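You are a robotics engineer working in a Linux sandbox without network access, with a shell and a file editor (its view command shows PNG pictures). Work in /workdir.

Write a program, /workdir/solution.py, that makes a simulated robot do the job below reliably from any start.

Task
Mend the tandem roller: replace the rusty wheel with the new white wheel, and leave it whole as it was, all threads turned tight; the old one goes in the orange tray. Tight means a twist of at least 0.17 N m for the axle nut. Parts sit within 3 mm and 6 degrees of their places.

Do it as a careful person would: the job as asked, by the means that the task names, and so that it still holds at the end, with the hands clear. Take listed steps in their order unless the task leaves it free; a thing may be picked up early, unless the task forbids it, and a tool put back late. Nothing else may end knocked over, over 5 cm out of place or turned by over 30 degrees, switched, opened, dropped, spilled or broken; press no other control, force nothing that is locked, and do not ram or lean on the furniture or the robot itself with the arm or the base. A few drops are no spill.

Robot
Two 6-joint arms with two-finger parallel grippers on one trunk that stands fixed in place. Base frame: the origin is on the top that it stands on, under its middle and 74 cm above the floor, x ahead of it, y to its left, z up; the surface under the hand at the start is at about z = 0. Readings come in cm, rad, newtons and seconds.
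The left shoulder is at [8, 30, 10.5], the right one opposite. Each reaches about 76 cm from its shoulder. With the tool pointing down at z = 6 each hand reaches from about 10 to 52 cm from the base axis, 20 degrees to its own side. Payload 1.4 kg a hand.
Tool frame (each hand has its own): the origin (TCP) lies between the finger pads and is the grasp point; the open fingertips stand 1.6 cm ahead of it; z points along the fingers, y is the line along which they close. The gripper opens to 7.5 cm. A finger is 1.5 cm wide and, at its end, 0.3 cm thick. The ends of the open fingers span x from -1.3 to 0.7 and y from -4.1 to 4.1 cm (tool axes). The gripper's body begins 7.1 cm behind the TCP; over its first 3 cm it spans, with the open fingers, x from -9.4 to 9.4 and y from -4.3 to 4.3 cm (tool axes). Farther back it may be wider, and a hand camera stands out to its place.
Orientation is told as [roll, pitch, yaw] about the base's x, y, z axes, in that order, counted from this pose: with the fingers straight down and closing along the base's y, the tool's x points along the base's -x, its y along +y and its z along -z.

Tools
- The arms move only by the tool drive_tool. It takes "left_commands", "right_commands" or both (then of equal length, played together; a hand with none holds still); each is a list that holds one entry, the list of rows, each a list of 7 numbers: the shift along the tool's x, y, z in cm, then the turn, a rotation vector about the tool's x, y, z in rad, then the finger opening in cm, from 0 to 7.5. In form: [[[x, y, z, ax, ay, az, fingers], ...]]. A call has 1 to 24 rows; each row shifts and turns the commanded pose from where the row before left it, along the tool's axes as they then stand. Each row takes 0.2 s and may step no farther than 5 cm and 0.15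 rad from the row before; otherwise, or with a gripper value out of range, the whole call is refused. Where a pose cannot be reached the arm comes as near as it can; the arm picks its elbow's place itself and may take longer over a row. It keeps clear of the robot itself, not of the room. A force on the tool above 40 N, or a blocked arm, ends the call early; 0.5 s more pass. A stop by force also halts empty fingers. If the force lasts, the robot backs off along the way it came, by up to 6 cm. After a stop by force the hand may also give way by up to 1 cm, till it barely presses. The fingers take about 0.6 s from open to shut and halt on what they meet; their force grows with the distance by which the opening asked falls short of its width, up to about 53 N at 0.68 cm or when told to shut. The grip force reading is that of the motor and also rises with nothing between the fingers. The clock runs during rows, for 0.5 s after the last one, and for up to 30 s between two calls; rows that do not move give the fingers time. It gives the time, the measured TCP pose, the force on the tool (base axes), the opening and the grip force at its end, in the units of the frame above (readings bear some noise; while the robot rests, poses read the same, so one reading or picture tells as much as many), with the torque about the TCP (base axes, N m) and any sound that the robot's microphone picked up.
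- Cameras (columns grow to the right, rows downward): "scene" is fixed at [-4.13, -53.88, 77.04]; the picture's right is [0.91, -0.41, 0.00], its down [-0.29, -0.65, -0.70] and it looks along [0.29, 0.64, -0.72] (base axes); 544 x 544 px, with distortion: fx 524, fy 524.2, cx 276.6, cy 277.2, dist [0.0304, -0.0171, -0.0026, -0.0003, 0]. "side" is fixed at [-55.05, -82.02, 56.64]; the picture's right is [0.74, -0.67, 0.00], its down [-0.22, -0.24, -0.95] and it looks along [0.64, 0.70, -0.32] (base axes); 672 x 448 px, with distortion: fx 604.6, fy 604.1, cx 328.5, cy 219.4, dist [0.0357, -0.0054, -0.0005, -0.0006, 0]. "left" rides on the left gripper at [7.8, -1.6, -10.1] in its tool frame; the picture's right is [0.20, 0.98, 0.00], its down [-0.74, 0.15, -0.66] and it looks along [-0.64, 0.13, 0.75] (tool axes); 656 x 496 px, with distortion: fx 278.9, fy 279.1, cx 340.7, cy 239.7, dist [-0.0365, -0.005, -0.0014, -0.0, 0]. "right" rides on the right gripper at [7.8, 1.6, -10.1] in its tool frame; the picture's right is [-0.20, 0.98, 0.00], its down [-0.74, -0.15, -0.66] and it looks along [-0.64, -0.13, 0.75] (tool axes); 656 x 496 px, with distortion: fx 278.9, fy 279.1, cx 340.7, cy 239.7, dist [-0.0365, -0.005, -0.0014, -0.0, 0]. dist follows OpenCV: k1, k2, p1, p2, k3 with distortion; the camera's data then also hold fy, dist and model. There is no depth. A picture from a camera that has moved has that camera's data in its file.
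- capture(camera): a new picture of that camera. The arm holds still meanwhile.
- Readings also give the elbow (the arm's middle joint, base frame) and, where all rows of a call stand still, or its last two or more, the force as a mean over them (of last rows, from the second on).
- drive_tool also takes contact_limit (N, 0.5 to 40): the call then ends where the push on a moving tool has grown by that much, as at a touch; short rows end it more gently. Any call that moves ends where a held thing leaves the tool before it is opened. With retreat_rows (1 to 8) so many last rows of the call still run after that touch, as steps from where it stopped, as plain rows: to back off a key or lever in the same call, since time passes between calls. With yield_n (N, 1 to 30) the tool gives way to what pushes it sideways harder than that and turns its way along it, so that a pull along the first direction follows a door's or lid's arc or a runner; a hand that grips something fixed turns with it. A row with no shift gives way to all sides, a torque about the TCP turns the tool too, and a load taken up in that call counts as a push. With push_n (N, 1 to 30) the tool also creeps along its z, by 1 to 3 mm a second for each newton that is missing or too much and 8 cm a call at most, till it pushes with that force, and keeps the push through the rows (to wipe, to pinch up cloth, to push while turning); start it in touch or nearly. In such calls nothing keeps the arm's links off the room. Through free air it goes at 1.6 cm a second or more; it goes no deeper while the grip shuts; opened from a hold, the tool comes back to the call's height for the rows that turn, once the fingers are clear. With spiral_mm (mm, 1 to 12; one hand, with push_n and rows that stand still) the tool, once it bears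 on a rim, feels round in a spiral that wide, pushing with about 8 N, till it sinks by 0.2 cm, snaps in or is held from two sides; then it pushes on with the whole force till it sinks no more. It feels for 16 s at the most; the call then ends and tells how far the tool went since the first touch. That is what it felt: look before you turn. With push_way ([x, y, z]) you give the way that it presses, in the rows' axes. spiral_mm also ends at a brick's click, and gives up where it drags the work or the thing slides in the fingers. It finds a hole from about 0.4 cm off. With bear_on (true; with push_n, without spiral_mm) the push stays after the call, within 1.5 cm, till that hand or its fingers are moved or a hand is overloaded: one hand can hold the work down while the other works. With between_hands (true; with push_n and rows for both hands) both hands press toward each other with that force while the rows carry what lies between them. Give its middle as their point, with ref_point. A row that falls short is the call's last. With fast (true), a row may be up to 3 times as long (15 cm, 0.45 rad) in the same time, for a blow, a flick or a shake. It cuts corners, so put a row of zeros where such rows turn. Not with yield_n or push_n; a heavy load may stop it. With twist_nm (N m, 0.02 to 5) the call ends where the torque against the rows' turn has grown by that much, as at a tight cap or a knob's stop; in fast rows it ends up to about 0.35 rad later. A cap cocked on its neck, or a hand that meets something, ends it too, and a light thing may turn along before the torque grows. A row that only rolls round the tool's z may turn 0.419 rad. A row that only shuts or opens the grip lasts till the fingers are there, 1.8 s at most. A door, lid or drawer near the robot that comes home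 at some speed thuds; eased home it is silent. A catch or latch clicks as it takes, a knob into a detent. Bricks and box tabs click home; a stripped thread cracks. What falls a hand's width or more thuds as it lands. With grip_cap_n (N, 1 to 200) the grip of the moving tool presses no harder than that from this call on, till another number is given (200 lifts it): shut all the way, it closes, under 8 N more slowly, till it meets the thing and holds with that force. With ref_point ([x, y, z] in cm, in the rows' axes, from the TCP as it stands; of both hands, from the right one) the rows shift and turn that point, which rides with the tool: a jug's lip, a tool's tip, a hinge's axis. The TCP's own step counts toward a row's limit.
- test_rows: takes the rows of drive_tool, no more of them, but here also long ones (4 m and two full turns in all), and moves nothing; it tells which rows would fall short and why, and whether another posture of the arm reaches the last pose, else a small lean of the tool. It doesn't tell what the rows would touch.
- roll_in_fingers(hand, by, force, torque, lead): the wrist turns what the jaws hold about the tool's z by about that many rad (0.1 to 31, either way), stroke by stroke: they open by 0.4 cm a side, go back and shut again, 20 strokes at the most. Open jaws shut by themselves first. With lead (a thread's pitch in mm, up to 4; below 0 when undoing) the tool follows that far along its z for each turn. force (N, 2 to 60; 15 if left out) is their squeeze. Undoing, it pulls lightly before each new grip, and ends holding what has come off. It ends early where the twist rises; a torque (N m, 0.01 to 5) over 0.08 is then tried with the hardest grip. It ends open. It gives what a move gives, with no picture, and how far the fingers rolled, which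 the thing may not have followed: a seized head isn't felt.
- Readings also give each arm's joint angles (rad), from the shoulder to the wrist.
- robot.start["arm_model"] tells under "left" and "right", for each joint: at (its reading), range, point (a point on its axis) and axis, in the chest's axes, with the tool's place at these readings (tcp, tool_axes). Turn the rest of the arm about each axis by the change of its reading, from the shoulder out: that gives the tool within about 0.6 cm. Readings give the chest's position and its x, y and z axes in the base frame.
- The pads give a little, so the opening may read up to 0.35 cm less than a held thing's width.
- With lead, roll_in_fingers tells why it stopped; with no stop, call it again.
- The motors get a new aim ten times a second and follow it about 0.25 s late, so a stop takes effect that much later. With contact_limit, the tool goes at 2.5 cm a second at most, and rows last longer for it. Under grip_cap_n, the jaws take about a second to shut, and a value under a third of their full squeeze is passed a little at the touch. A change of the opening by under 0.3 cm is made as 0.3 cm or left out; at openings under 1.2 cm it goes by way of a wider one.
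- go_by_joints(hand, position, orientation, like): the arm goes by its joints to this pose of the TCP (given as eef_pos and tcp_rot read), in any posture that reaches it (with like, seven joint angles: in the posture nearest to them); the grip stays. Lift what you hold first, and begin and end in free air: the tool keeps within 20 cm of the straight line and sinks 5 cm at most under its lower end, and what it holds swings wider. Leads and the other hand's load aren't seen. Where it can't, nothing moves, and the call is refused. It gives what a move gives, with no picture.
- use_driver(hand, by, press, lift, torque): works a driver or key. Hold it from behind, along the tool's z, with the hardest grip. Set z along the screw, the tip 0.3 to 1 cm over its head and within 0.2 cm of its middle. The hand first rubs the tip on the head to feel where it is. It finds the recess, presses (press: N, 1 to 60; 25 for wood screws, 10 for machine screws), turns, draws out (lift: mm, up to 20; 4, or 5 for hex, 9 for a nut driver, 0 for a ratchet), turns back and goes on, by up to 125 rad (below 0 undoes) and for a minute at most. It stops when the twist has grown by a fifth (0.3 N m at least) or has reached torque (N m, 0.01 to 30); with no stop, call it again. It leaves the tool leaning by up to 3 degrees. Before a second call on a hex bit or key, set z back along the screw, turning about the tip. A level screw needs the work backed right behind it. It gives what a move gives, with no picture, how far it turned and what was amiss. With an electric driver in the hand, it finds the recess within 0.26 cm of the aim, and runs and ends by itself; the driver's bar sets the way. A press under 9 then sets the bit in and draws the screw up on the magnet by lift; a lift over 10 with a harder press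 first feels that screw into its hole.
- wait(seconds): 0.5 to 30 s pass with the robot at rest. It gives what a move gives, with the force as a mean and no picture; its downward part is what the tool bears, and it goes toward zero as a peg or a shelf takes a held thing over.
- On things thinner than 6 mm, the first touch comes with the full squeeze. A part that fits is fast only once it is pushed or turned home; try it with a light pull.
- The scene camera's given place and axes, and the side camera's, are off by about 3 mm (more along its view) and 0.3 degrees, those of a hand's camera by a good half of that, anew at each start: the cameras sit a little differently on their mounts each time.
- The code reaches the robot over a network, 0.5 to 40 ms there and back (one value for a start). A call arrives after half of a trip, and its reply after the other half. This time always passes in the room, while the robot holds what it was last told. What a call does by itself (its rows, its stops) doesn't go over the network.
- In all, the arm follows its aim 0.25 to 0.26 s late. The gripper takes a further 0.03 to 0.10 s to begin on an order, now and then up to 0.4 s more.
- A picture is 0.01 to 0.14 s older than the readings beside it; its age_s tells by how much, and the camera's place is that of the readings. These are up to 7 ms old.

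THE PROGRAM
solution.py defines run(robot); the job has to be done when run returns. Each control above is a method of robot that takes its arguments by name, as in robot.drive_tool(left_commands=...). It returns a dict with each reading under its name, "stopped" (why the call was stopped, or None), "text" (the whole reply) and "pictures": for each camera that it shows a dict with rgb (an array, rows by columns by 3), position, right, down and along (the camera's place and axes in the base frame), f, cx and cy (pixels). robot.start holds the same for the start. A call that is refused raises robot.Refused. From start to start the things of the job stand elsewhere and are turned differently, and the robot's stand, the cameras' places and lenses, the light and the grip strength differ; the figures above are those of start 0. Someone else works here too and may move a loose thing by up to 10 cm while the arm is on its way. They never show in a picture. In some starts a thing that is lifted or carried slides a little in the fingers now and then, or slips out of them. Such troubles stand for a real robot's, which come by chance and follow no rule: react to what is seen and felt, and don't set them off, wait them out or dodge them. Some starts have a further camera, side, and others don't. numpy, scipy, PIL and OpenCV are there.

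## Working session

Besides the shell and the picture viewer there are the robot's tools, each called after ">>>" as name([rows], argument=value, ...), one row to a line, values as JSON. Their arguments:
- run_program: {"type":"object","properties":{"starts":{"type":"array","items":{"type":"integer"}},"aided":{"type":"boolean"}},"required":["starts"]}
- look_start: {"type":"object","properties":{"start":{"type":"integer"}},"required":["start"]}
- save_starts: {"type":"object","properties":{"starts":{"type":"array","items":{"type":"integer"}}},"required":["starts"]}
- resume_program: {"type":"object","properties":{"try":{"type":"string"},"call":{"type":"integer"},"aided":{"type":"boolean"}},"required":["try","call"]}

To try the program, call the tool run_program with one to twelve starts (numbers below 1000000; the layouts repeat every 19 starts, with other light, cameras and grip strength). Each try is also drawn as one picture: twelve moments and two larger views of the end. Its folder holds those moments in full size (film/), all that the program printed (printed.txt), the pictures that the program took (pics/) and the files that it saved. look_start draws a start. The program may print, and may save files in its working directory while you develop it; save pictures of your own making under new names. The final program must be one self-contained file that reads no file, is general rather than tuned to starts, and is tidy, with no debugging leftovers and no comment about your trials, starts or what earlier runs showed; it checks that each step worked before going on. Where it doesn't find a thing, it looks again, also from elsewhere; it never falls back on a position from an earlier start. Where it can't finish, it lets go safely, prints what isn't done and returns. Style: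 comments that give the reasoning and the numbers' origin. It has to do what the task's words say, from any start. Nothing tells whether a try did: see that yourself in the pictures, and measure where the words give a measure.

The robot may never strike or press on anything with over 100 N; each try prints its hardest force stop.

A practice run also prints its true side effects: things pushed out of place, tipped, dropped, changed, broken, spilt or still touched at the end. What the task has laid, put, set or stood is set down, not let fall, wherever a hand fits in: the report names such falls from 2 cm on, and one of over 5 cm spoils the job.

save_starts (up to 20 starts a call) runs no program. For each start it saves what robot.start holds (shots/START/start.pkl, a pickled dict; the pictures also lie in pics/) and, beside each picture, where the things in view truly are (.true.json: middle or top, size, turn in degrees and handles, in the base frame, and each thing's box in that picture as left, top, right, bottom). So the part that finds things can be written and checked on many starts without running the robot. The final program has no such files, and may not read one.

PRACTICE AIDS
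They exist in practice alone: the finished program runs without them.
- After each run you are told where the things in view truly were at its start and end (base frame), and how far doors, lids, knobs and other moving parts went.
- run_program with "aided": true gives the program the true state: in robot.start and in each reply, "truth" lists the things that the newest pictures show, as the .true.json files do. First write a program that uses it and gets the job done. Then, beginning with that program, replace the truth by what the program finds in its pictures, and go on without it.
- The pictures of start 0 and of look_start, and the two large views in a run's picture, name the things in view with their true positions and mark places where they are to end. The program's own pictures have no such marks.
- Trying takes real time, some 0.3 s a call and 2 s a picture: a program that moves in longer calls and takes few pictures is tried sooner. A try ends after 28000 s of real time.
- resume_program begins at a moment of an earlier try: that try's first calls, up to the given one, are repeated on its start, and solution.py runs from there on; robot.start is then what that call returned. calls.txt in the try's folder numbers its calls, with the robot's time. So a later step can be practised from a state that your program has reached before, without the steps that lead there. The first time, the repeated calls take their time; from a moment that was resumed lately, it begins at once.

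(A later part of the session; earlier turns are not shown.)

>>> run_program(starts=[0], aided=true)

```text
start 0: the program ran to its end; ended at 176 s after 134 calls; force stops 0; side effects: td nut0 is still touched; picture: runs/009_start0/film.png
truly, at the start (base frame, cm): white wheel middle [32.8, 4.6, 2.4], turned -90.0 degrees; white wheel middle [18.0, 23.2, 0.8], turned -49.0 degrees; side plate middle [33.5, 1.0, 4.1], turned -90.0 degrees; axle nut middle [32.8, 4.6, 4.2], turned -90.0 degrees; axle nut middle [32.8, -2.6, 4.2], turned -90.0 degrees; rusty wheel middle [32.8, -2.6, 2.4], turned -90.0 degrees; orange tray top [32.8, -22.5, 0.4], turned -90.0 degrees; orange tray middle [32.8, -22.5, 1.5], turned -90.0 degrees; plate gasket middle [35.8, -43.5, 2.0], turned 0.0 degrees; parts board middle [33.8, -46.5, 0.9], turned -90.0 degrees; plate nut middle [22.0, -40.7, 1.5], turned -90.0 degrees; backplate middle [35.8, -50.7, 2.1], turned 0.0 degrees; plate nut middle [22.0, -46.3, 1.5], turned -90.0 degrees; thumb turn middle [22.0, -52.1, 1.9], turned -90.0 degrees; leaflet middle [59.7, 1.9, 13.3], turned -90.0 degrees; door offcut middle [37.8, -69.0, 3.2], turned -90.0 degrees
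truly, at the end (base frame, cm): white wheel middle [32.8, 4.6, 2.4], turned -90.0 degrees; white wheel middle [18.0, 23.2, 0.8], turned -49.0 degrees; side plate middle [33.5, 1.0, 4.1], turned -90.0 degrees; axle nut middle [24.8, 8.8, 5.9], turned 96.0 degrees; axle nut middle [32.8, -2.6, 4.2], turned -90.0 degrees; rusty wheel middle [32.8, -2.6, 2.4], turned -90.0 degrees; orange tray top [32.8, -22.5, 0.4], turned -90.0 degrees; orange tray middle [32.8, -22.5, 1.5], turned -90.0 degrees; plate gasket middle [35.8, -43.5, 2.0], turned 0.0 degrees; parts board middle [33.8, -46.5, 0.9], turned -90.0 degrees; plate nut middle [22.0, -40.7, 1.5], turned -90.0 degrees; backplate middle [35.8, -50.7, 2.1], turned 0.0 degrees; plate nut middle [22.0, -46.3, 1.5], turned -90.0 degrees; thumb turn middle [22.0, -52.1, 1.9], turned -90.0 degrees; leaflet middle [59.7, 1.9, 13.3], turned -90.0 degrees; door offcut middle [37.8, -69.0, 3.2], turned -90.0 degrees
67 1.0 corr [-0.01  0.04 -0.01] [ 0.04  0.15 -0.06] at [-0.04  3.56  5.71] tilt [ 0.07 -0.1 ] w 2.28 [('axle n', [32.8, 4.6, 4.6], 23.0, 0), ('axle n', [32.8, -2.6, 4.2], -90.0, 0)]
[-0.07 -0.14  0.11 -0.   -0.   -0.01] 0.9324256067628116 1
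turned t 109.5 [32.82  4.52  5.6 ] [-0.09 -0.14] 56 w 2.24 52.0 F [ 3.  -3.5  0.8] [0.08, 0.04, -0.04] None []
pull 0.03 [-2.6  1.  -7.3]
look t 68 1.0 corr [-0.01  0.    0.  ] [-0.02 -0.21  0.02] at [-0.09  3.5   5.63] tilt [-0.04 -0.07] w 2.24 [('axle n', [32.8, 4.6, 4.6], -138.0, 0), ('axle n', [32.8, -2.6, 4.2], -90.0, 0)]
[ 0.02 -0.04  0.18 -0.01 -0.   -0.01] 0.2979819764101963 6
turned t 125.6 [32.85  4.54  5.82] [-0.18 -0.09] 56 w 2.28 52.0 F [ 2.3 -2.3  0.6] [-0.19, -0.34, -0.11] None []
pull 0.02 [ -3.8   3.  -10. ]
look t 67 1.0 corr [0.03 0.03 0.02] [-0.06  0.1   0.09] at [-0.03  3.56  5.85] tilt [-0.51 -0.09] w 2.28 [('axle n', [32.8, 4.6, 4.7], 61.0, 0), ('axle n', [32.8, -2.6, 4.2], -90.0, 0)]
[-0.11  0.16 -0.08  0.01 -0.   -0.01] 0.8367685142765076 4
turned t 139.3 [32.94  4.67  5.91] [ 0.03 -0.21] 56 w 2.24 52.1 F [ 3.4 -2.8  0.4] [-0.1, -0.23, -0.04] None []
pull 0.02 [ -4.6   1.4 -10.3]
look t 67 1.0 corr [-0.05 -0.02 -0.03] [ 0.02  0.06 -0.16] at [0.02 3.65 5.91] tilt [-0.23 -0.07] w 2.24 [('axle n', [32.8, 4.6, 4.7], -102.0, 0), ('axle n', [32.8, -2.6, 4.2], -90.0, 0)]
[-0.12  0.22 -0.08  0.01  0.   -0.01] 0.39963991131523124 1
turned t 152.0 [32.88  4.59  5.95] [-0.44  0.13] 56 w 2.24 52.3 F [ 3.8 -2.2 -0.7] [-0.09, -0.15, -0.01] None []
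pull 0.05 [ -6.9   3.5 -13. ]
look t 69 1.0 corr [ 0.06 -0.04  0.01] [-0.02 -0.09  0.07] at [-0.01  3.58  6.  ] tilt [-0.56  0.3 ] w 2.24 [('axle n', [32.8, 4.6, 4.8], 98.0, 0), ('axle n', [32.8, -2.6, 4.2], -90.0, 0)]
[-0.11  0.22  0.04  0.   -0.   -0.  ] 0.30407125879113034 2
turned t 165.3 [32.96  4.58  5.89] [ 0.04 -0.03] 57 w 2.28 52.6 F [ 2.9 -2.3 -0.2] [0.0, -0.03, -0.08] None []
pull 0.56 [-0.4  0.6 -2.8]
look t 68 1.0 corr [-0.07  0.04  0.05] [0.13 0.05 0.02] at [0.23 3.44 6.5 ] tilt [ 0.23 -0.18] w 2.28 [('axle n', [33.1, 4.4, 5.4], -64.0, 0), ('axle n', [32.8, -2.6, 4.2], -90.0, 0)]
look up 71 1.0 corr [-0.04 -0.01 -0.05] [0.1  0.01 0.  ] at [0.52 3.22 7.37] tilt [ 0.67 -0.44] w 2.28 [('axle n', [33.3, 4.2, 6.3], -64.0, 1), ('axle n', [32.8, -2.6, 4.2], -90.0, 0)]
look away 112 0.87 corr [ 0.01 -0.11  0.07] [-0.48  0.05  0.16] at [-7.96  7.89  7.  ] tilt [ 0.05 -0.47] w 2.28 [('axle n', [24.8, 8.8, 5.9], 96.0, 1), ('axle n', [32.8, -2.6, 4.2], -90.0, 0)]
```

```bash
cd /workdir; R=$(ls -d runs/* | tail -1); sed -e "s/('axle n', \[32.8, -2.6, 4.2\], -90.0, 0)//; s/corr.*at/at/" $R/printed.txt | cut -c1-170 | head -70
```

```text
[-0.28 -0.14  0.33] 0.9390243902439024
look a 139 0.93 at [-0.09  2.88 10.9 ] tilt [ 0.99 -1.82] w 7.51 [('axle n', [32.8, 4.6, 4.2], -90.0, 0), ]
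look b 123 0.88 at [-0.29  3.81  6.99] tilt [-0.83  0.4 ] w 3.71 [('axle n', [32.8, 4.6, 4.2], -90.0, 0), ]
0.6447337686930732 2
[ 0.37 -0.25  0.24 -0.01 -0.01  0.01]
1.1466018555671527 14
turned t 26.7 [32.73  4.4   5.5 ] [ 0.28 -0.76] 56 w 2.24 52.4 F [ 2.5 -3.   1.1] [-0.06, -0.21, -0.08] None []
pull 0.02 [-1.9 -0.1 -6.5]
look t 68 1.0 at [-0.08  3.52  5.52] tilt [ 0.2  -0.23] w 2.24 [('axle n', [32.8, 4.6, 4.3], 108.0, 0), ]
[ 0.05 -0.55  0.24 -0.02  0.01 -0.02] 0.6843779984331828 3
turned t 40.6 [32.88  4.56  5.39] [-0.06 -0.11] 56 w 2.24 52.3 F [ 2.7 -3.2  0.9] [-0.09, -0.35, -0.07] None []
pull 0.04 [-4.9  2.3 -7.5]
look t 68 1.0 at [-0.01  3.62  5.4 ] tilt [-0.24  0.16] w 2.24 [('axle n', [32.8, 4.6, 4.4], -52.0, 0), ]
[ 0.03 -0.16  0.17 -0.01  0.   -0.01] 0.923672056673599 4
turned t 55.0 [32.9   4.63  5.38] [-0.   -0.12] 56 w 2.28 52.5 F [ 2.9 -2.2  0.3] [-0.12, -0.35, -0.1] None []
pull 0.03 [-1.8  0.  -8.1]
look t 67 1.0 at [0.02 3.65 5.4 ] tilt [-0.27  0.1 ] w 2.28 [('axle n', [32.8, 4.6, 4.4], 148.0, 0), ]
[ 0.04 -0.04  0.13 -0.   -0.   -0.01] 0.84556448057396 0
turned t 66.4 [32.85  4.6   5.44] [ 0.06 -0.25] 56 w 2.24 52.3 F [ 3.6 -2.1 -0.1] [-0.05, -0.2, -0.06] None []
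pull -0.0 [ -5.1   1.8 -10.4]
look t 67 1.0 at [-0.03  3.58  5.46] tilt [-0.09 -0.13] w 2.24 [('axle n', [32.8, 4.6, 4.5], -15.0, 0), ]
[-0.01 -0.11  0.21 -0.01 -0.   -0.01] 0.895991013295454 6
turned t 82.0 [32.89  4.56  5.48] [ 0.03 -0.06] 56 w 2.24 52.3 F [ 2.2 -3.1  0.7] [-0.03, -0.12, -0.08] None []
pull 0.02 [-3.6  1.1 -6.4]
look t 67 1.0 at [-0.01  3.6   5.49] tilt [-0.17 -0.01] w 2.24 [('axle n', [32.8, 4.6, 4.5], -175.0, 0), ]
[ 0.03 -0.09  0.21 -0.   -0.   -0.01] 0.20625677963179379 5
turned t 97.2 [32.81  4.52  5.68] [ 0.25 -0.29] 56 w 2.28 52.0 F [ 1.6 -2.7  1.5] [0.02, -0.33, -0.05] None []
pull 0.04 [-1.7  0.6 -7.6]
look t 67 1.0 at [-0.04  3.56  5.71] tilt [ 0.07 -0.1 ] w 2.28 [('axle n', [32.8, 4.6, 4.6], 23.0, 0), ]
[-0.07 -0.14  0.11 -0.   -0.   -0.01] 0.9324256067628116 1
turned t 109.5 [32.82  4.52  5.6 ] [-0.09 -0.14] 56 w 2.24 52.0 F [ 3.  -3.5  0.8] [0.08, 0.04, -0.04] None []
pull 0.03 [-2.6  1.  -7.3]
look t 68 1.0 at [-0.09  3.5   5.63] tilt [-0.04 -0.07] w 2.24 [('axle n', [32.8, 4.6, 4.6], -138.0, 0), ]
[ 0.02 -0.04  0.18 -0.01 -0.   -0.01] 0.2979819764101963 6
turned t 125.6 [32.85  4.54  5.82] [-0.18 -0.09] 56 w 2.28 52.0 F [ 2.3 -2.3  0.6] [-0.19, -0.34, -0.11] None []
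pull 0.02 [ -3.8   3.  -10. ]
look t 67 1.0 at [-0.03  3.56  5.85] tilt [-0.51 -0.09] w 2.28 [('axle n', [32.8, 4.6, 4.7], 61.0, 0), ]
[-0.11  0.16 -0.08  0.01 -0.   -0.01] 0.8367685142765076 4
turned t 139.3 [32.94  4.67  5.91] [ 0.03 -0.21] 56 w 2.24 52.1 F [ 3.4 -2.8  0.4] [-0.1, -0.23, -0.04] None []
pull 0.02 [ -4.6   1.4 -10.3]
look t 67 1.0 at [0.02 3.65 5.91] tilt [-0.23 -0.07] w 2.24 [('axle n', [32.8, 4.6, 4.7], -102.0, 0), ]
[-0.12  0.22 -0.08  0.01  0.   -0.01] 0.39963991131523124 1
turned t 152.0 [32.88  4.59  5.95] [-0.44  0.13] 56 w 2.24 52.3 F [ 3.8 -2.2 -0.7] [-0.09, -0.15, -0.01] None []
pull 0.05 [ -6.9   3.5 -13. ]
look t 69 1.0 at [-0.01  3.58  6.  ] tilt [-0.56  0.3 ] w 2.24 [('axle n', [32.8, 4.6, 4.8], 98.0, 0), ]
[-0.11  0.22  0.04  0.   -0.   -0.  ] 0.30407125879113034 2
turned t 165.3 [32.96  4.58  5.89] [ 0.04 -0.03] 57 w 2.28 52.6 F [ 2.9 -2.3 -0.2] [0.0, -0.03, -0.08] None []
pull 0.56 [-0.4  0.6 -2.8]
look t 68 1.0 at [0.23 3.44 6.5 ] tilt [ 0.23 -0.18] w 2.28 [('axle n', [33.1, 4.4, 5.4], -64.0, 0), ]
look up 71 1.0 at [0.52 3.22 7.37] tilt [ 0.67 -0.44] w 2.28 [('axle n', [33.3, 4.2, 6.3], -64.0, 1), ]
look away 112 0.87 at [-7.96  7.89  7.  ] tilt [ 0.05 -0.47] w 2.28 [('axle n', [24.8, 8.8, 5.9], 96.0, 1), ]
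```

```bash
cd /workdir && ls && wc -l src/* solution.py && cat src/a_vision.py
```

```text
an1.py
an2.py
an3.py
an4.py
ba0.py
ba1.py
crop.py
fing0.py
fing1.py
fing2.py
kin.py
lib0.py
mont.py
pics
plot.py
runs
shots
solution.py
src
start0
tmp
vis.py
  234 src/a_vision.py
  205 src/b_arm.py
   28 src/x_dev.py
  487 solution.py
  954 total
import numpy as np
import cv2
from scipy.spatial.transform import Rotation

X, Y, Z = np.eye(3)


def turn(vector):
    """Rotation matrix of a rotation vector."""
    return cv2.Rodrigues(np.asarray(vector, float))[0]


def turn_vector(matrix):
    return Rotation.from_matrix(matrix).as_rotvec()


def unit(v):
    return v / np.maximum(np.linalg.norm(v, axis=-1, keepdims=True), 1e-12)


class Pose:
    """A rigid frame: position p and axes R (columns)."""

    def __init__(self, p=(0, 0, 0), R=np.eye(3)):
        self.p, self.R = np.array(p, float), np.array(R, float)

    def __mul__(self, other):
        return Pose(self.p + self.R @ other.p, self.R @ other.R)

    def __call__(self, points):
        return np.asarray(points, float) @ self.R.T + self.p

    @property
    def inv(self):
        return Pose(-self.R.T @ self.p, self.R.T)

    def moved(self, shift=(0, 0, 0), spin=(0, 0, 0)):
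        """Shifted, and turned about its own origin, both in the outer axes."""
        return Pose(self.p + shift, turn(spin) @ self.R)

    def gap(self, other):
        """The shift and spin that lead from this pose to the other."""
        return np.r_[other.p - self.p, turn_vector(other.R @ self.R.T)]


class View:
    def __init__(self, picture):
        self.rgb = cv2.GaussianBlur(picture["rgb"].astype(np.float32), (0, 0), 0.6)
        u, _, vt = np.linalg.svd(np.array([picture[k] for k in ("right", "down", "along")]).T)
        self.pose = Pose(picture["position"], u @ vt)
        self.f = np.array([picture["f"], picture.get("fy", picture["f"])])
        self.c = np.array([picture["cx"], picture["cy"]]) - 0.5
        self.dist = np.array(picture.get("dist", np.zeros(5)), float)
        self.free = np.ones(self.rgb.shape[:2], np.uint8)
        self.free[:3] = self.free[-3:] = self.free[:, :3] = self.free[:, -3:] = 0

    def pixels(self, points):
        """Pixels of points given in the camera's frame."""
        depth = np.maximum(points[..., 2], 1e-3)
        x, y = np.clip(points[..., 0] / depth, -2, 2), np.clip(points[..., 1] / depth, -2, 2)
        k1, k2, p1, p2, k3 = self.dist[:5]
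        r = x * x + y * y
        s = np.minimum(r, 3.0)
        g = 1 + s * (k1 + s * (k2 + s * k3))
        return self.c + self.f * np.stack([x * g + 2 * p1 * x * y + p2 * (r + 2 * x * x),
                                           y * g + 2 * p2 * x * y + p1 * (r + 2 * y * y)], -1)

    def project(self, points):
        return self.pixels(self.pose.inv(points))

    def sample(self, image, uv):
        flat = uv.reshape(len(uv), -1, 2).astype(np.float32)
        out = cv2.remap(image, flat, None, cv2.INTER_LINEAR, borderMode=cv2.BORDER_CONSTANT)
        return out.reshape(uv.shape[:-1] + image.shape[2:])

    def sees(self, uv):
        return self.sample(self.free, uv) > 0


LIGHTER = np.ones(3) / 3
BLUER = np.array([-0.5, 0.0, 0.5])


def edges(points, tangents, outwards, change):
    """Edge samples as rows of 12: place, tangent, outward way, expected change of RGB outward."""
    return np.hstack([np.broadcast_to(a, np.shape(points)) for a in (points, tangents, outwards, change)])


def line(a, b, outward, change, step=0.4):
    a, b = np.array(a, float), np.array(b, float)
    n = max(1, round(np.linalg.norm(b - a) / step))
    return edges(a + np.outer((np.arange(n) + 0.5) / n, b - a), unit(b - a), outward, change)


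def arc(centre, radius, angles, change):
    out = np.c_[np.cos(angles), np.sin(angles), 0 * angles]
    return edges(np.array(centre) + radius * out, np.cross(Z, out), out, change)


def box_outline(low, high, eye, change, step=0.4, corner=0.2):
    rows = []
    for axis in (0, 1):
        for side, wall in ((-1, low[axis]), (1, high[axis])):
            a, b = np.array(low) + corner, np.array(high) - corner
            a[axis] = b[axis] = wall
            a[2] = b[2] = low[2] if (eye[axis] - wall) * side > 0 else high[2]
            rows.append(line(a, b, side * np.eye(3)[axis], change, step))
    return np.vstack(rows)


def unhidden(rows, eye, boxes):
    points, keep = rows[:, :3], np.ones(len(rows), bool)
    way = eye - points + 1e-9
    for low, high in boxes:
        a, b = (np.array(low) - points) / way, (np.array(high) - points) / way
        enter, leave = np.minimum(a, b).max(1), np.maximum(a, b).min(1)
        keep &= (enter > leave) | (leave < 0)
    return rows[keep]


def lay(view, rows, pose):
    """Pixels and outward normals of edge samples; pose is the thing's in the camera's frame."""
    uv, ahead, outside = (view.pixels(pose(rows[:, :3] + 0.01 * d)) for d in (0, rows[:, 3:6], rows[:, 6:9]))
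    normal = unit(ahead - uv)[:, ::-1] * (1, -1)
    return uv, normal * np.where(((outside - uv) * normal).sum(1) < 0, -1, 1)[:, None]


def seek(view, uv, normal, change, reach):
    steps = np.arange(-reach - 1, reach + 1.1, 0.5)
    along = normal[:, ::-1] * (1, -1)
    grid = (uv[:, None, None] + steps[:, None, None] * normal[:, None, None]
            + np.array([-1.2, 0, 1.2])[:, None] * along[:, None, None])
    profile = (view.sample(view.rgb, grid).mean(2) * change[:, None]).sum(2)
    slope = profile[:, 2:] - profile[:, :-2]
    slope[~view.sees(grid[:, 1:-1, 1])] = 0
    a, b, c = slope[:, :-2], slope[:, 1:-1], slope[:, 2:]
    steps = steps[2:-2]
    merit = np.where((b >= a) & (b >= c), b, 0) / (1 + (steps / reach) ** 2)
    i, k = np.arange(len(uv)), merit.argmax(1)
    a, b, c = a[i, k], b[i, k], c[i, k]
    offset = steps[k] + 0.25 * (a - c) / np.minimum(a - 2 * b + c, -1e-6)
    return offset, (merit[i, k] > 0) & (b > 2.0)


class Fit:
    def __init__(self, view, outline, place, spread, reaches, start=None):
        spread = np.array(spread, float)
        x = np.zeros(len(spread)) if start is None else np.array(start, float)
        self.count, self.share, normal_matrix = 0, 0.0, np.diag(spread ** -2.0)
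        for reach in reaches:
            rows = outline(place(x).inv.p)
            uv, normal = lay(view, rows, place(x))
            seen = view.sees(uv) if len(rows) else np.zeros(0, bool)
            if seen.sum() < 6:
                self.count, self.share = 0, 0.0
                break
            rows, uv, normal = rows[seen], uv[seen], normal[seen]
            offset, found = seek(view, uv, normal, rows[:, 9:], reach)
            goal = uv + offset[:, None] * normal

            def miss(values):
                return ((view.pixels(place(values)(rows[:, :3])) - goal) * normal).sum(1)

            slope = np.stack([miss(x + 1e-4 * d) - miss(x) for d in np.eye(len(x))], 1) / 1e-4
            for scale in reach * np.array([0.5, 0.3, 0.2, 0.2]):
                r = miss(x)
                weight = found / (1 + (r / scale) ** 2) ** 2 / (2 * scale) ** 2
                normal_matrix = slope.T @ (weight[:, None] * slope) + np.diag(spread ** -2.0)
                x = x - np.linalg.solve(normal_matrix, slope.T @ (weight * r) + x / spread ** 2)
            good = found & (np.abs(miss(x)) < 0.7)
            self.count, self.share = int(good.sum()), float(good.mean())
            self.dbg = (goal, miss(x), found, rows, normal)
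        self.x, self.pose, self.cov = x, place(x), np.linalg.inv(normal_matrix)


BASE = ((-4.48, -12.49, 0.0), (5.48, 12.49, 1.17))
CLAMPS = [((-0.2, y - 1.5, 1.65), (1.6, y + 1.5, 1.98)) for y in (-10.71, 10.71)]
BACK_PLATE = ((-1.4, -10.2, 1.4), (2.8, 10.2, 1.49))
TOPSIDE = [((-1.6, -8.7, 1.6), (3.0, 8.7, 3.7)), ((2.3, -1.8, 3.0), (3.0, 1.8, 5.0)),
           ((-2.5, -6.1, 1.6), (2.5, 6.1, 3.3)), ((-1.3, -4.9, 3.6), (1.3, 4.9, 5.0))]


def roller_outline(eye):
    clamps = [(np.array(low) - (0.2, 0.2, 0.5), np.array(high) + (0.2, 0.2, 0.1)) for low, high in CLAMPS]
    back = box_outline(*BACK_PLATE, eye, -LIGHTER, 0.25)
    steel = np.vstack([box_outline(*BASE, eye, LIGHTER, 0.5), back[np.abs(back[:, 1]) > 8.7]])
    blue = [box_outline(*clamp, eye, -BLUER, 0.3) for clamp in CLAMPS]
    return unhidden(np.vstack([unhidden(steel, eye, clamps)] + blue), eye, TOPSIDE)


def mask_fingers(view, mount, width):
    for side in (-1, 1):
        corners = np.array([(0.5, 0, 1.6), (0.5, 0.35, 1.6), (-0.6, 0, 1.6), (-0.6, 0.35, 1.6), (0.5, 0.8, -1.3),
                            (0.5, 2.5, -6.2), (0.5, 2.5, -8), (0.5, 0.3, -8), (-4.6, 0.2, -6), (-4.6, 2.5, -6)])
        corners = (corners + Y * width / 2) * (1, side, 1)
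        hull = cv2.convexHull(view.pixels(mount.inv(corners)).round().astype(np.int32))
        cv2.fillConvexPoly(view.free, hull, 0)
        cv2.polylines(view.free, [hull], True, 0, 7)
    view.free[335:] = 0


def fit_roller(view, guess, wide):
    """guess: camera pose in the roller frame"""
    def place(x):
        return guess.moved(x[:3], x[3:]).inv

    starts = [np.zeros(6)]
    if wide:
        rows = roller_outline(guess.p)
        soft = cv2.GaussianBlur(view.rgb, (0, 0), 2.0)
        shifts = np.stack(np.meshgrid(*[np.arange(-45, 46, 3.0)] * 2), -1).reshape(-1, 2)
        ranked = []
        for roll in np.radians([-6, -3, 0, 3, 6]):
            uv, normal = lay(view, rows, place(np.r_[0, 0, 0, guess.R[:, 2] * roll]))
            at = uv[:, None] + shifts
            step = view.sample(soft, at + 3 * normal[:, None]) - view.sample(soft, at - 3 * normal[:, None])
            score = (np.clip((step * rows[:, None, 9:]).sum(2), -20, 20) * view.sees(at)).sum(0)
            du, dv = shifts[score.argmax()] / view.f
            ranked.append((score.max(), np.r_[0, 0, 0, guess.R @ (dv, -du, roll)]))
        starts += [x for _, x in sorted(ranked, key=lambda pair: -pair[0])[:3]]
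    fits = [Fit(view, roller_outline, place, [1.5] * 3 + [0.08] * 3, (12, 8, 5, 3, 2, 2), x) for x in starts]
    return max(fits, key=lambda fit: fit.count)


def finger_outline(width):
    rows = []
    for side in (-1, 1):
        def at(x, y, z):
            return x, side * (width / 2 + y), z
        rows += [line(at(0.56, 0.342, 1.2), at(0.563, 0.713, -0.9), side * Y, LIGHTER, 0.2),
                 line(at(0.59, 0.985, -1.8), at(0.597, 2.232, -4.8), side * Y, LIGHTER, 0.25),
                 line(at(-0.86, -0.011, 1.2), at(-4.178, 0.168, -2.5), -side * Y, LIGHTER, 0.35),
                 line(at(0.56, 0.08, 1.474), at(0.56, 0.2, 1.474), Z, LIGHTER, 0.04)]
    return np.vstack(rows)
```

```bash
cd /workdir && cat src/b_arm.py src/x_dev.py && tail -n 75 solution.py
```

```text
DOWN = np.diag([-1.0, 1.0, -1.0])
STICK = np.array([6.0, 18.0, 17.0, 9.5, 9.0, 10.0]) / 1000


def pointing_down(yaw, pitch=0.0):
    return turn(Z * yaw) @ turn(Y * pitch) @ DOWN


def yaw_of(R):
    return np.arctan2(-R[0, 1], R[1, 1])


class Trouble(Exception):
    pass


class Arm:
    def __init__(self, robot, side):
        self.robot, self.side = robot, side
        model, chest = robot.start["arm_model"][side], np.array(robot.start["chest position"])
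        self.used = [i for i, axis in enumerate(model["axis"]) if np.any(axis)]
        self.rest, self.limits = np.array(model["at"])[self.used], np.array(model["range"])[self.used]
        self.pivots, self.axes = np.array(model["point"])[self.used] + chest, unit(np.array(model["axis"])[self.used])
        u, _, vt = np.linalg.svd(np.array(model["tool_axes"]).T)
        self.tool = Pose(np.array(model["tcp"]) + chest, u @ vt)
        self.offsets, self.trim, self.fixes = np.zeros(6), np.zeros(6), []
        self.opening, self.mount, self.cap = 7.5, None, 200
        self.read(robot.start)
        self.lose_aim()

    def chain(self, q):
        link, pivots, axes = Pose(), [], []
        for pivot, axis, angle in zip(self.pivots, self.axes, q - self.rest):
            pivots.append(link(pivot))
            axes.append(link.R @ axis)
            R = turn(axis * angle)
            link = link * Pose(pivot - R @ pivot, R)
        tool = link * self.tool
        return tool, np.vstack([np.cross(axes, tool.p - pivots).T, np.transpose(axes)])

    def solve(self, goal, q):
        for _ in range(40):
            tool, jacobian = self.chain(q)
            gap = tool.gap(goal)
            if np.abs(gap).max() < 2e-4:
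                return q
            step = np.linalg.lstsq(jacobian, gap, rcond=None)[0]
            q = q + step * min(1.0, 0.5 / np.abs(step).max())
        return None

    def joints_for(self, goal):
        """Motor angles that truly put the tool at goal, or None."""
        way = goal.p - self.pivots[0]
        bearing = np.arctan2(way[1], way[0])
        twist = (yaw_of(goal.R) - bearing + np.pi) % (2 * np.pi) - np.pi
        seed = np.array([bearing * self.axes[0, 2], 0.5, 1.4, 1.25, 1.57, twist * np.sign(self.axes[5, 2])])
        q = self.solve(goal.moved(-self.trim[:3], -self.trim[3:]), seed)
        return None if q is None else q - self.offsets

    def room(self, goal):
        """Least distance of any joint from its end at goal (rad); below 0 if out of reach."""
        q = self.joints_for(goal)
        return -1.0 if q is None else min((q - self.limits[:, 0]).min(), (self.limits[:, 1] - q).min())

    def read(self, reply):
        self.reply = reply
        self.read_pose = Pose(reply[self.side + "_eef_pos"],
                              Rotation.from_euler("xyz", reply[self.side + "_tcp_rot"]).as_matrix() @ DOWN)
        self.q = self.solve(self.read_pose, np.array(reply[self.side + "_joint angles"])[self.used])
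        self.width = reply[self.side + "_gripper_width"]
        self.force = np.array(reply[self.side + "_wrist_force"])

    @property
    def pose(self):
        return self.chain(self.q + self.offsets)[0].moved(self.trim[:3], self.trim[3:])

    def fix(self, true_pose):
        self.fixes.append((self.q, true_pose))
        weight = np.array([8.0] * 3 + [200.0] * 3)
        for _ in range(2):
            rows, gaps = [np.eye(6) / 0.03], [-self.offsets / 0.03]
            for q, seen in self.fixes[-25:]:
                tool, jacobian = self.chain(q + self.offsets)
                rows.append(weight[:, None] * jacobian)
                gaps.append(weight * tool.gap(seen))
            self.offsets = self.offsets + np.linalg.lstsq(np.vstack(rows), np.concatenate(gaps), rcond=None)[0]
        self.trim = self.chain(self.q + self.offsets)[0].gap(true_pose)

    def lose_aim(self):
        self.aim, self.doubt = self.q.copy(), np.full(6, 4.0)

    def send(self, aims, free=True, **options):
        rows, last, before = [], self.chain(self.aim)[0], self.q
        for aim in aims:
            aim = np.clip(aim, self.limits[:, 0] + 0.01, self.limits[:, 1] - 0.01)
            tool = self.chain(aim)[0]
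            step = last.inv * tool
            rows.append([*map(float, step.p), *map(float, turn_vector(step.R)), float(self.opening)])
            last = tool
        self.drive(rows, **options)
        self.aim = aim
        if self.reply["stopped"] or "out of reach" in self.reply["text"]:
            self.lose_aim()
            return False
        if free:
            way = np.sign(aim - self.q)
            slid = ((self.q - before) * way > 0.004) & (np.abs(aim - self.q) > 0.3 * STICK)
            gain = slid * self.doubt / (self.doubt + 1)
            self.aim = aim + gain * (self.q + way * STICK - aim)
            self.doubt = self.doubt * (1 - gain) + 0.03
            self.aim = np.clip(self.aim, self.q - 1.7 * STICK, self.q + 1.7 * STICK)
        return True

    def drive(self, rows, **options):
        self.read(self.robot.drive_tool(**{self.side + "_commands": [rows]}, **options))

    def travel(self, *goals, step=2.5, free=True, **options):
        path, here = [self.q], self.pose
        for goal in goals:
            gap = here.gap(goal)
            a, b = path[-1], self.joints_for(goal)
            if b is None:
                raise Trouble("a pose is out of reach")
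            swing = (b[5] - a[5]) * np.sign(self.axes[5, 2]) + (b[0] - a[0]) * self.axes[0, 2]
            lean = turn_vector(goal.R @ (turn(Z * swing) @ here.R).T)
            n = int(max(np.linalg.norm(gap[:3]) / step, (abs(swing) + np.linalg.norm(lean)) / 0.1)) + 1
            for s in np.arange(1, n + 1) / n:
                q = self.joints_for(Pose(here.p + s * gap[:3], turn(s * lean) @ turn(s * swing * Z) @ here.R))
                if q is None:
                    raise Trouble("a path is out of reach")
                path.append(q)
            here = goal
        aims, lead = [], np.clip(self.aim - self.q, -STICK, STICK)
        for a, b in zip(path, path[1:]):
            lead = np.clip(lead + 6 * (b - a), -STICK, STICK)
            aims.append(b + lead)
        aims.append(aims[-1])
        for i in range(0, len(aims), 24):
            if not self.send(aims[i:i + 24], free and i + 24 >= len(aims), **options):
                return False
        return True

    def settle(self, goal, point=(0, 0, 0), within=(0.07, 0.12, 0.015, 0.03), tries=14):
        """within: sideways, height (cm), lean, twist (rad)"""
        allowed = np.array(within)[[0, 0, 1, 2, 2, 3]]
        boost = np.zeros(6)
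        for attempt in range(tries + 1):
            here = self.pose
            gap = (here * Pose(point)).gap(goal * Pose(point)) / allowed
            worst = max(np.hypot(*gap[:2]), abs(gap[2]), np.hypot(*gap[3:5]), abs(gap[5]))
            if worst < 1 or attempt == tries:
                self.ntry = attempt
                return worst
            jacobian = self.chain(self.q + self.offsets)[1]
            jacobian[:3] += np.cross(jacobian[3:].T, here.R @ point).T
            jacobian = jacobian / allowed[:, None]
            scatter = ((jacobian * STICK * 0.2) ** 2).sum(0) + 0.02
            best = np.inf
            for choice in range(1, 64):
                some = (choice >> np.arange(6)) & 1 > 0
                part = np.linalg.lstsq(jacobian[:, some], gap, rcond=None)[0]
                cost = ((jacobian[:, some] @ part - gap) ** 2).sum() + scatter[some].sum()
                if cost < best:
                    best, move = cost, np.zeros(6)
                    move[some] = part
            way, before = np.sign(move), self.q
            boost *= way * boost > 0
            hold = np.clip(self.aim, self.q - 0.6 * STICK, self.q + 0.6 * STICK)
            aim = np.where(way == 0, hold, self.q + move + way * 0.85 * STICK + boost)
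            self.send([aim])
            stuck = (self.q - before) * way < np.minimum(0.0015, 0.5 * np.abs(move))
            boost = np.where(stuck, boost + way * 0.12 * STICK, 0)

    def sweep(self, centre, start, end, rise=0.0, rate=0.25, bias=0.0, before=0, **options):
        """Roll the tool about the vertical through centre from yaw start to yaw end."""
        n = int(abs(end - start) / rate) + 1
        path = [self.joints_for(Pose(centre + Z * (s * rise + bias), pointing_down(start + s * (end - start))))
                for s in np.arange(n + 1) / n]
        aims, lead = [self.aim] * before, np.clip(self.aim - self.q, -STICK, STICK)
        for k, (a, b) in enumerate(zip(path, path[1:])):
            lead = np.clip(lead + 6 * (b - a), -STICK, STICK)
            aims.append(b + lead + (k < n - 1) * (b - a) * (0, 0, 0, 0.3, 0.3, 0.3))
        return self.send(aims + aims[-1:], fast=True, **options)

    def jaws(self, opening, cap=None):
        self.opening = opening
        self.drive([[0.0] * 6 + [float(opening)]] * 2, **({"grip_cap_n": cap} if cap else {}))

    def look(self):
        reply = self.robot.capture(camera=self.side)
        view = View(reply["pictures"][self.side])
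        if self.mount is None:
            self.mount = self.read_pose.inv * view.pose
        view.pose = self.pose * self.mount
        view.reply = reply
        return view

    def calibrate(self):
        view = self.look()
        given = self.mount
        fit = Fit(view, lambda eye: finger_outline(self.width), lambda x: given.moved(x).inv, [0.3] * 3, (10, 6, 4, 3, 2))
        self.mount = fit.pose.inv
        return fit


import pickle
np.set_printoptions(linewidth=200, suppress=True, precision=2)
def things(r, name):
    t = r['truth']; t = t['things'] if isinstance(t, dict) else t
    return [x for x in t if x['name'] == name and 'centre' in x]
N = [0]
def save(A, v, tag, **extra):
    N[0] += 1
    pickle.dump(dict(v.reply, side=A.side, width=A.width, mount=(A.mount.p, A.mount.R), pose=(A.pose.p, A.pose.R), **extra), open(f'{N[0]:03d}_{tag}.pkl', 'wb'))
def locate(A, O, tag='', wide=False):
    v = A.look(); mask_fingers(v, A.mount, A.width)
    f = fit_roller(v, O.inv * v.pose, wide or not A.fixes)
    true = O * f.pose.inv * A.mount.inv
    g = A.pose.gap(true)
    if f.share > .6: A.fix(true)
    v.pose = A.pose * A.mount
    print('look', tag, f.count, round(f.share, 2), 'corr', g[:3], np.degrees(g[3:]), 'at', (O.inv * A.pose).p, 'tilt', np.degrees(A.pose.R[:2, 2]), 'w', A.width,
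          [(t['name'][:6], t['centre'], t['yaw'], t['tilt']) for n in WATCH for t in things(v.reply, n)] if 'truth' in v.reply else '')
    save(A, v, tag, O=(O.p, O.R)); return v
WATCH = ['axle nut']
def say(A, tag=''):
    r = A.reply; skip = ('time_s', 'left_', 'right_', 'chest')
    print(tag, 't', r['time_s'], A.pose.p, np.degrees(A.pose.R[:2, 2]), round(np.degrees(yaw_of(A.pose.R))), 'w', A.width, r[A.side + '_grasp_force'], 'F', A.force, r[A.side + '_wrist_torque'], r['stopped'], [l for l in r['text'].split('\n') if not l.startswith(skip) and 'joints allow' not in l])
def roller_truth(r):
    T = sorted([t['centre'] for t in things(r, 'axle nut')], key=lambda c: c[1])
    return Pose([T[0][0], T[0][1] + 3.6, 0])
        path = [self.joints_for(Pose(centre + Z * (s * rise + bias), pointing_down(start + s * (end - start))))
                for s in np.arange(n + 1) / n]
        aims, lead = [self.aim] * before, np.clip(self.aim - self.q, -STICK, STICK)
        for k, (a, b) in enumerate(zip(path, path[1:])):
            lead = np.clip(lead + 6 * (b - a), -STICK, STICK)
            aims.append(b + lead + (k < n - 1) * (b - a) * (0, 0, 0, 0.3, 0.3, 0.3))
        return self.send(aims + aims[-1:], fast=True, **options)

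    def jaws(self, opening, cap=None):
        self.opening = opening
        self.drive([[0.0] * 6 + [float(opening)]] * 2, **({"grip_cap_n": cap} if cap else {}))

    def look(self):
        reply = self.robot.capture(camera=self.side)
        view = View(reply["pictures"][self.side])
        if self.mount is None:
            self.mount = self.read_pose.inv * view.pose
        view.pose = self.pose * self.mount
        view.reply = reply
        return view

    def calibrate(self):
        view = self.look()
        given = self.mount
        fit = Fit(view, lambda eye: finger_outline(self.width), lambda x: given.moved(x).inv, [0.3] * 3, (10, 6, 4, 3, 2))
        self.mount = fit.pose.inv
        return fit


import pickle
np.set_printoptions(linewidth=200, suppress=True, precision=2)
def things(r, name):
    t = r['truth']; t = t['things'] if isinstance(t, dict) else t
    return [x for x in t if x['name'] == name and 'centre' in x]
N = [0]
def save(A, v, tag, **extra):
    N[0] += 1
    pickle.dump(dict(v.reply, side=A.side, width=A.width, mount=(A.mount.p, A.mount.R), pose=(A.pose.p, A.pose.R), **extra), open(f'{N[0]:03d}_{tag}.pkl', 'wb'))
def locate(A, O, tag='', wide=False):
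    v = A.look(); mask_fingers(v, A.mount, A.width)
    f = fit_roller(v, O.inv * v.pose, wide or not A.fixes)
    true = O * f.pose.inv * A.mount.inv
    g = A.pose.gap(true)
    if f.share > .6: A.fix(true)
    v.pose = A.pose * A.mount
    print('look', tag, f.count, round(f.share, 2), 'corr', g[:3], np.degrees(g[3:]), 'at', (O.inv * A.pose).p, 'tilt', np.degrees(A.pose.R[:2, 2]), 'w', A.width,
          [(t['name'][:6], t['centre'], t['yaw'], t['tilt']) for n in WATCH for t in things(v.reply, n)] if 'truth' in v.reply else '')
    save(A, v, tag, O=(O.p, O.R)); return v
WATCH = ['axle nut']
def say(A, tag=''):
    r = A.reply; skip = ('time_s', 'left_', 'right_', 'chest')
    print(tag, 't', r['time_s'], A.pose.p, np.degrees(A.pose.R[:2, 2]), round(np.degrees(yaw_of(A.pose.R))), 'w', A.width, r[A.side + '_grasp_force'], 'F', A.force, r[A.side + '_wrist_torque'], r['stopped'], [l for l in r['text'].split('\n') if not l.startswith(skip) and 'joints allow' not in l])
def roller_truth(r):
    T = sorted([t['centre'] for t in things(r, 'axle nut')], key=lambda c: c[1])
    return Pose([T[0][0], T[0][1] + 3.6, 0])
def run(robot):
    O=roller_truth(robot.start);A=Arm(robot,'left')
    f=A.calibrate();print(f.x,f.share)
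    a,b=np.radians([-43-100,-43+100]);R=pointing_down(a)
    A.travel(Pose(O([0,3.6,11]),R)); locate(A,O,'a')
    A.opening=3.7
    g=Pose(O([0,3.6,7.3]),R);A.travel(g,step=1);locate(A,O,'b');print(A.settle(g),A.ntry)
    c=O([0,3.6,5.4]);g=Pose(c,R);A.travel(g,step=1);print(A.pose.gap(g));print(A.settle(g),A.ntry)
    for k in range(18):
        A.jaws(1.5); z0=A.pose.p[2]
        A.sweep(c,a,b,rise=.055,free=False); say(A,'turned'); z1=A.pose.p[2]
        q=A.aim.copy(); up=A.joints_for(A.pose.moved([0,0,.5]));d=up-A.q
        A.send([up+np.clip(6*d,-STICK,STICK)],free=False); z2=A.pose.p[2]; print('pull',round(z2-z1,2),A.force)
        locate(A,O,'t')
        if z2-z1>.35: break
        A.send([A.q],free=False)
        c=c+Z*.055
        A.jaws(3.7); A.sweep(c,b,a);g=Pose(c,R);print(A.pose.gap(g),A.settle(g,within=(.12,.15,.02,.1)),A.ntry)
    A.travel(A.pose.moved([0,0,.8]),step=.5);locate(A,O,'up')
    A.travel(Pose(O([-8,8,7]),R));locate(A,O,'away')
```

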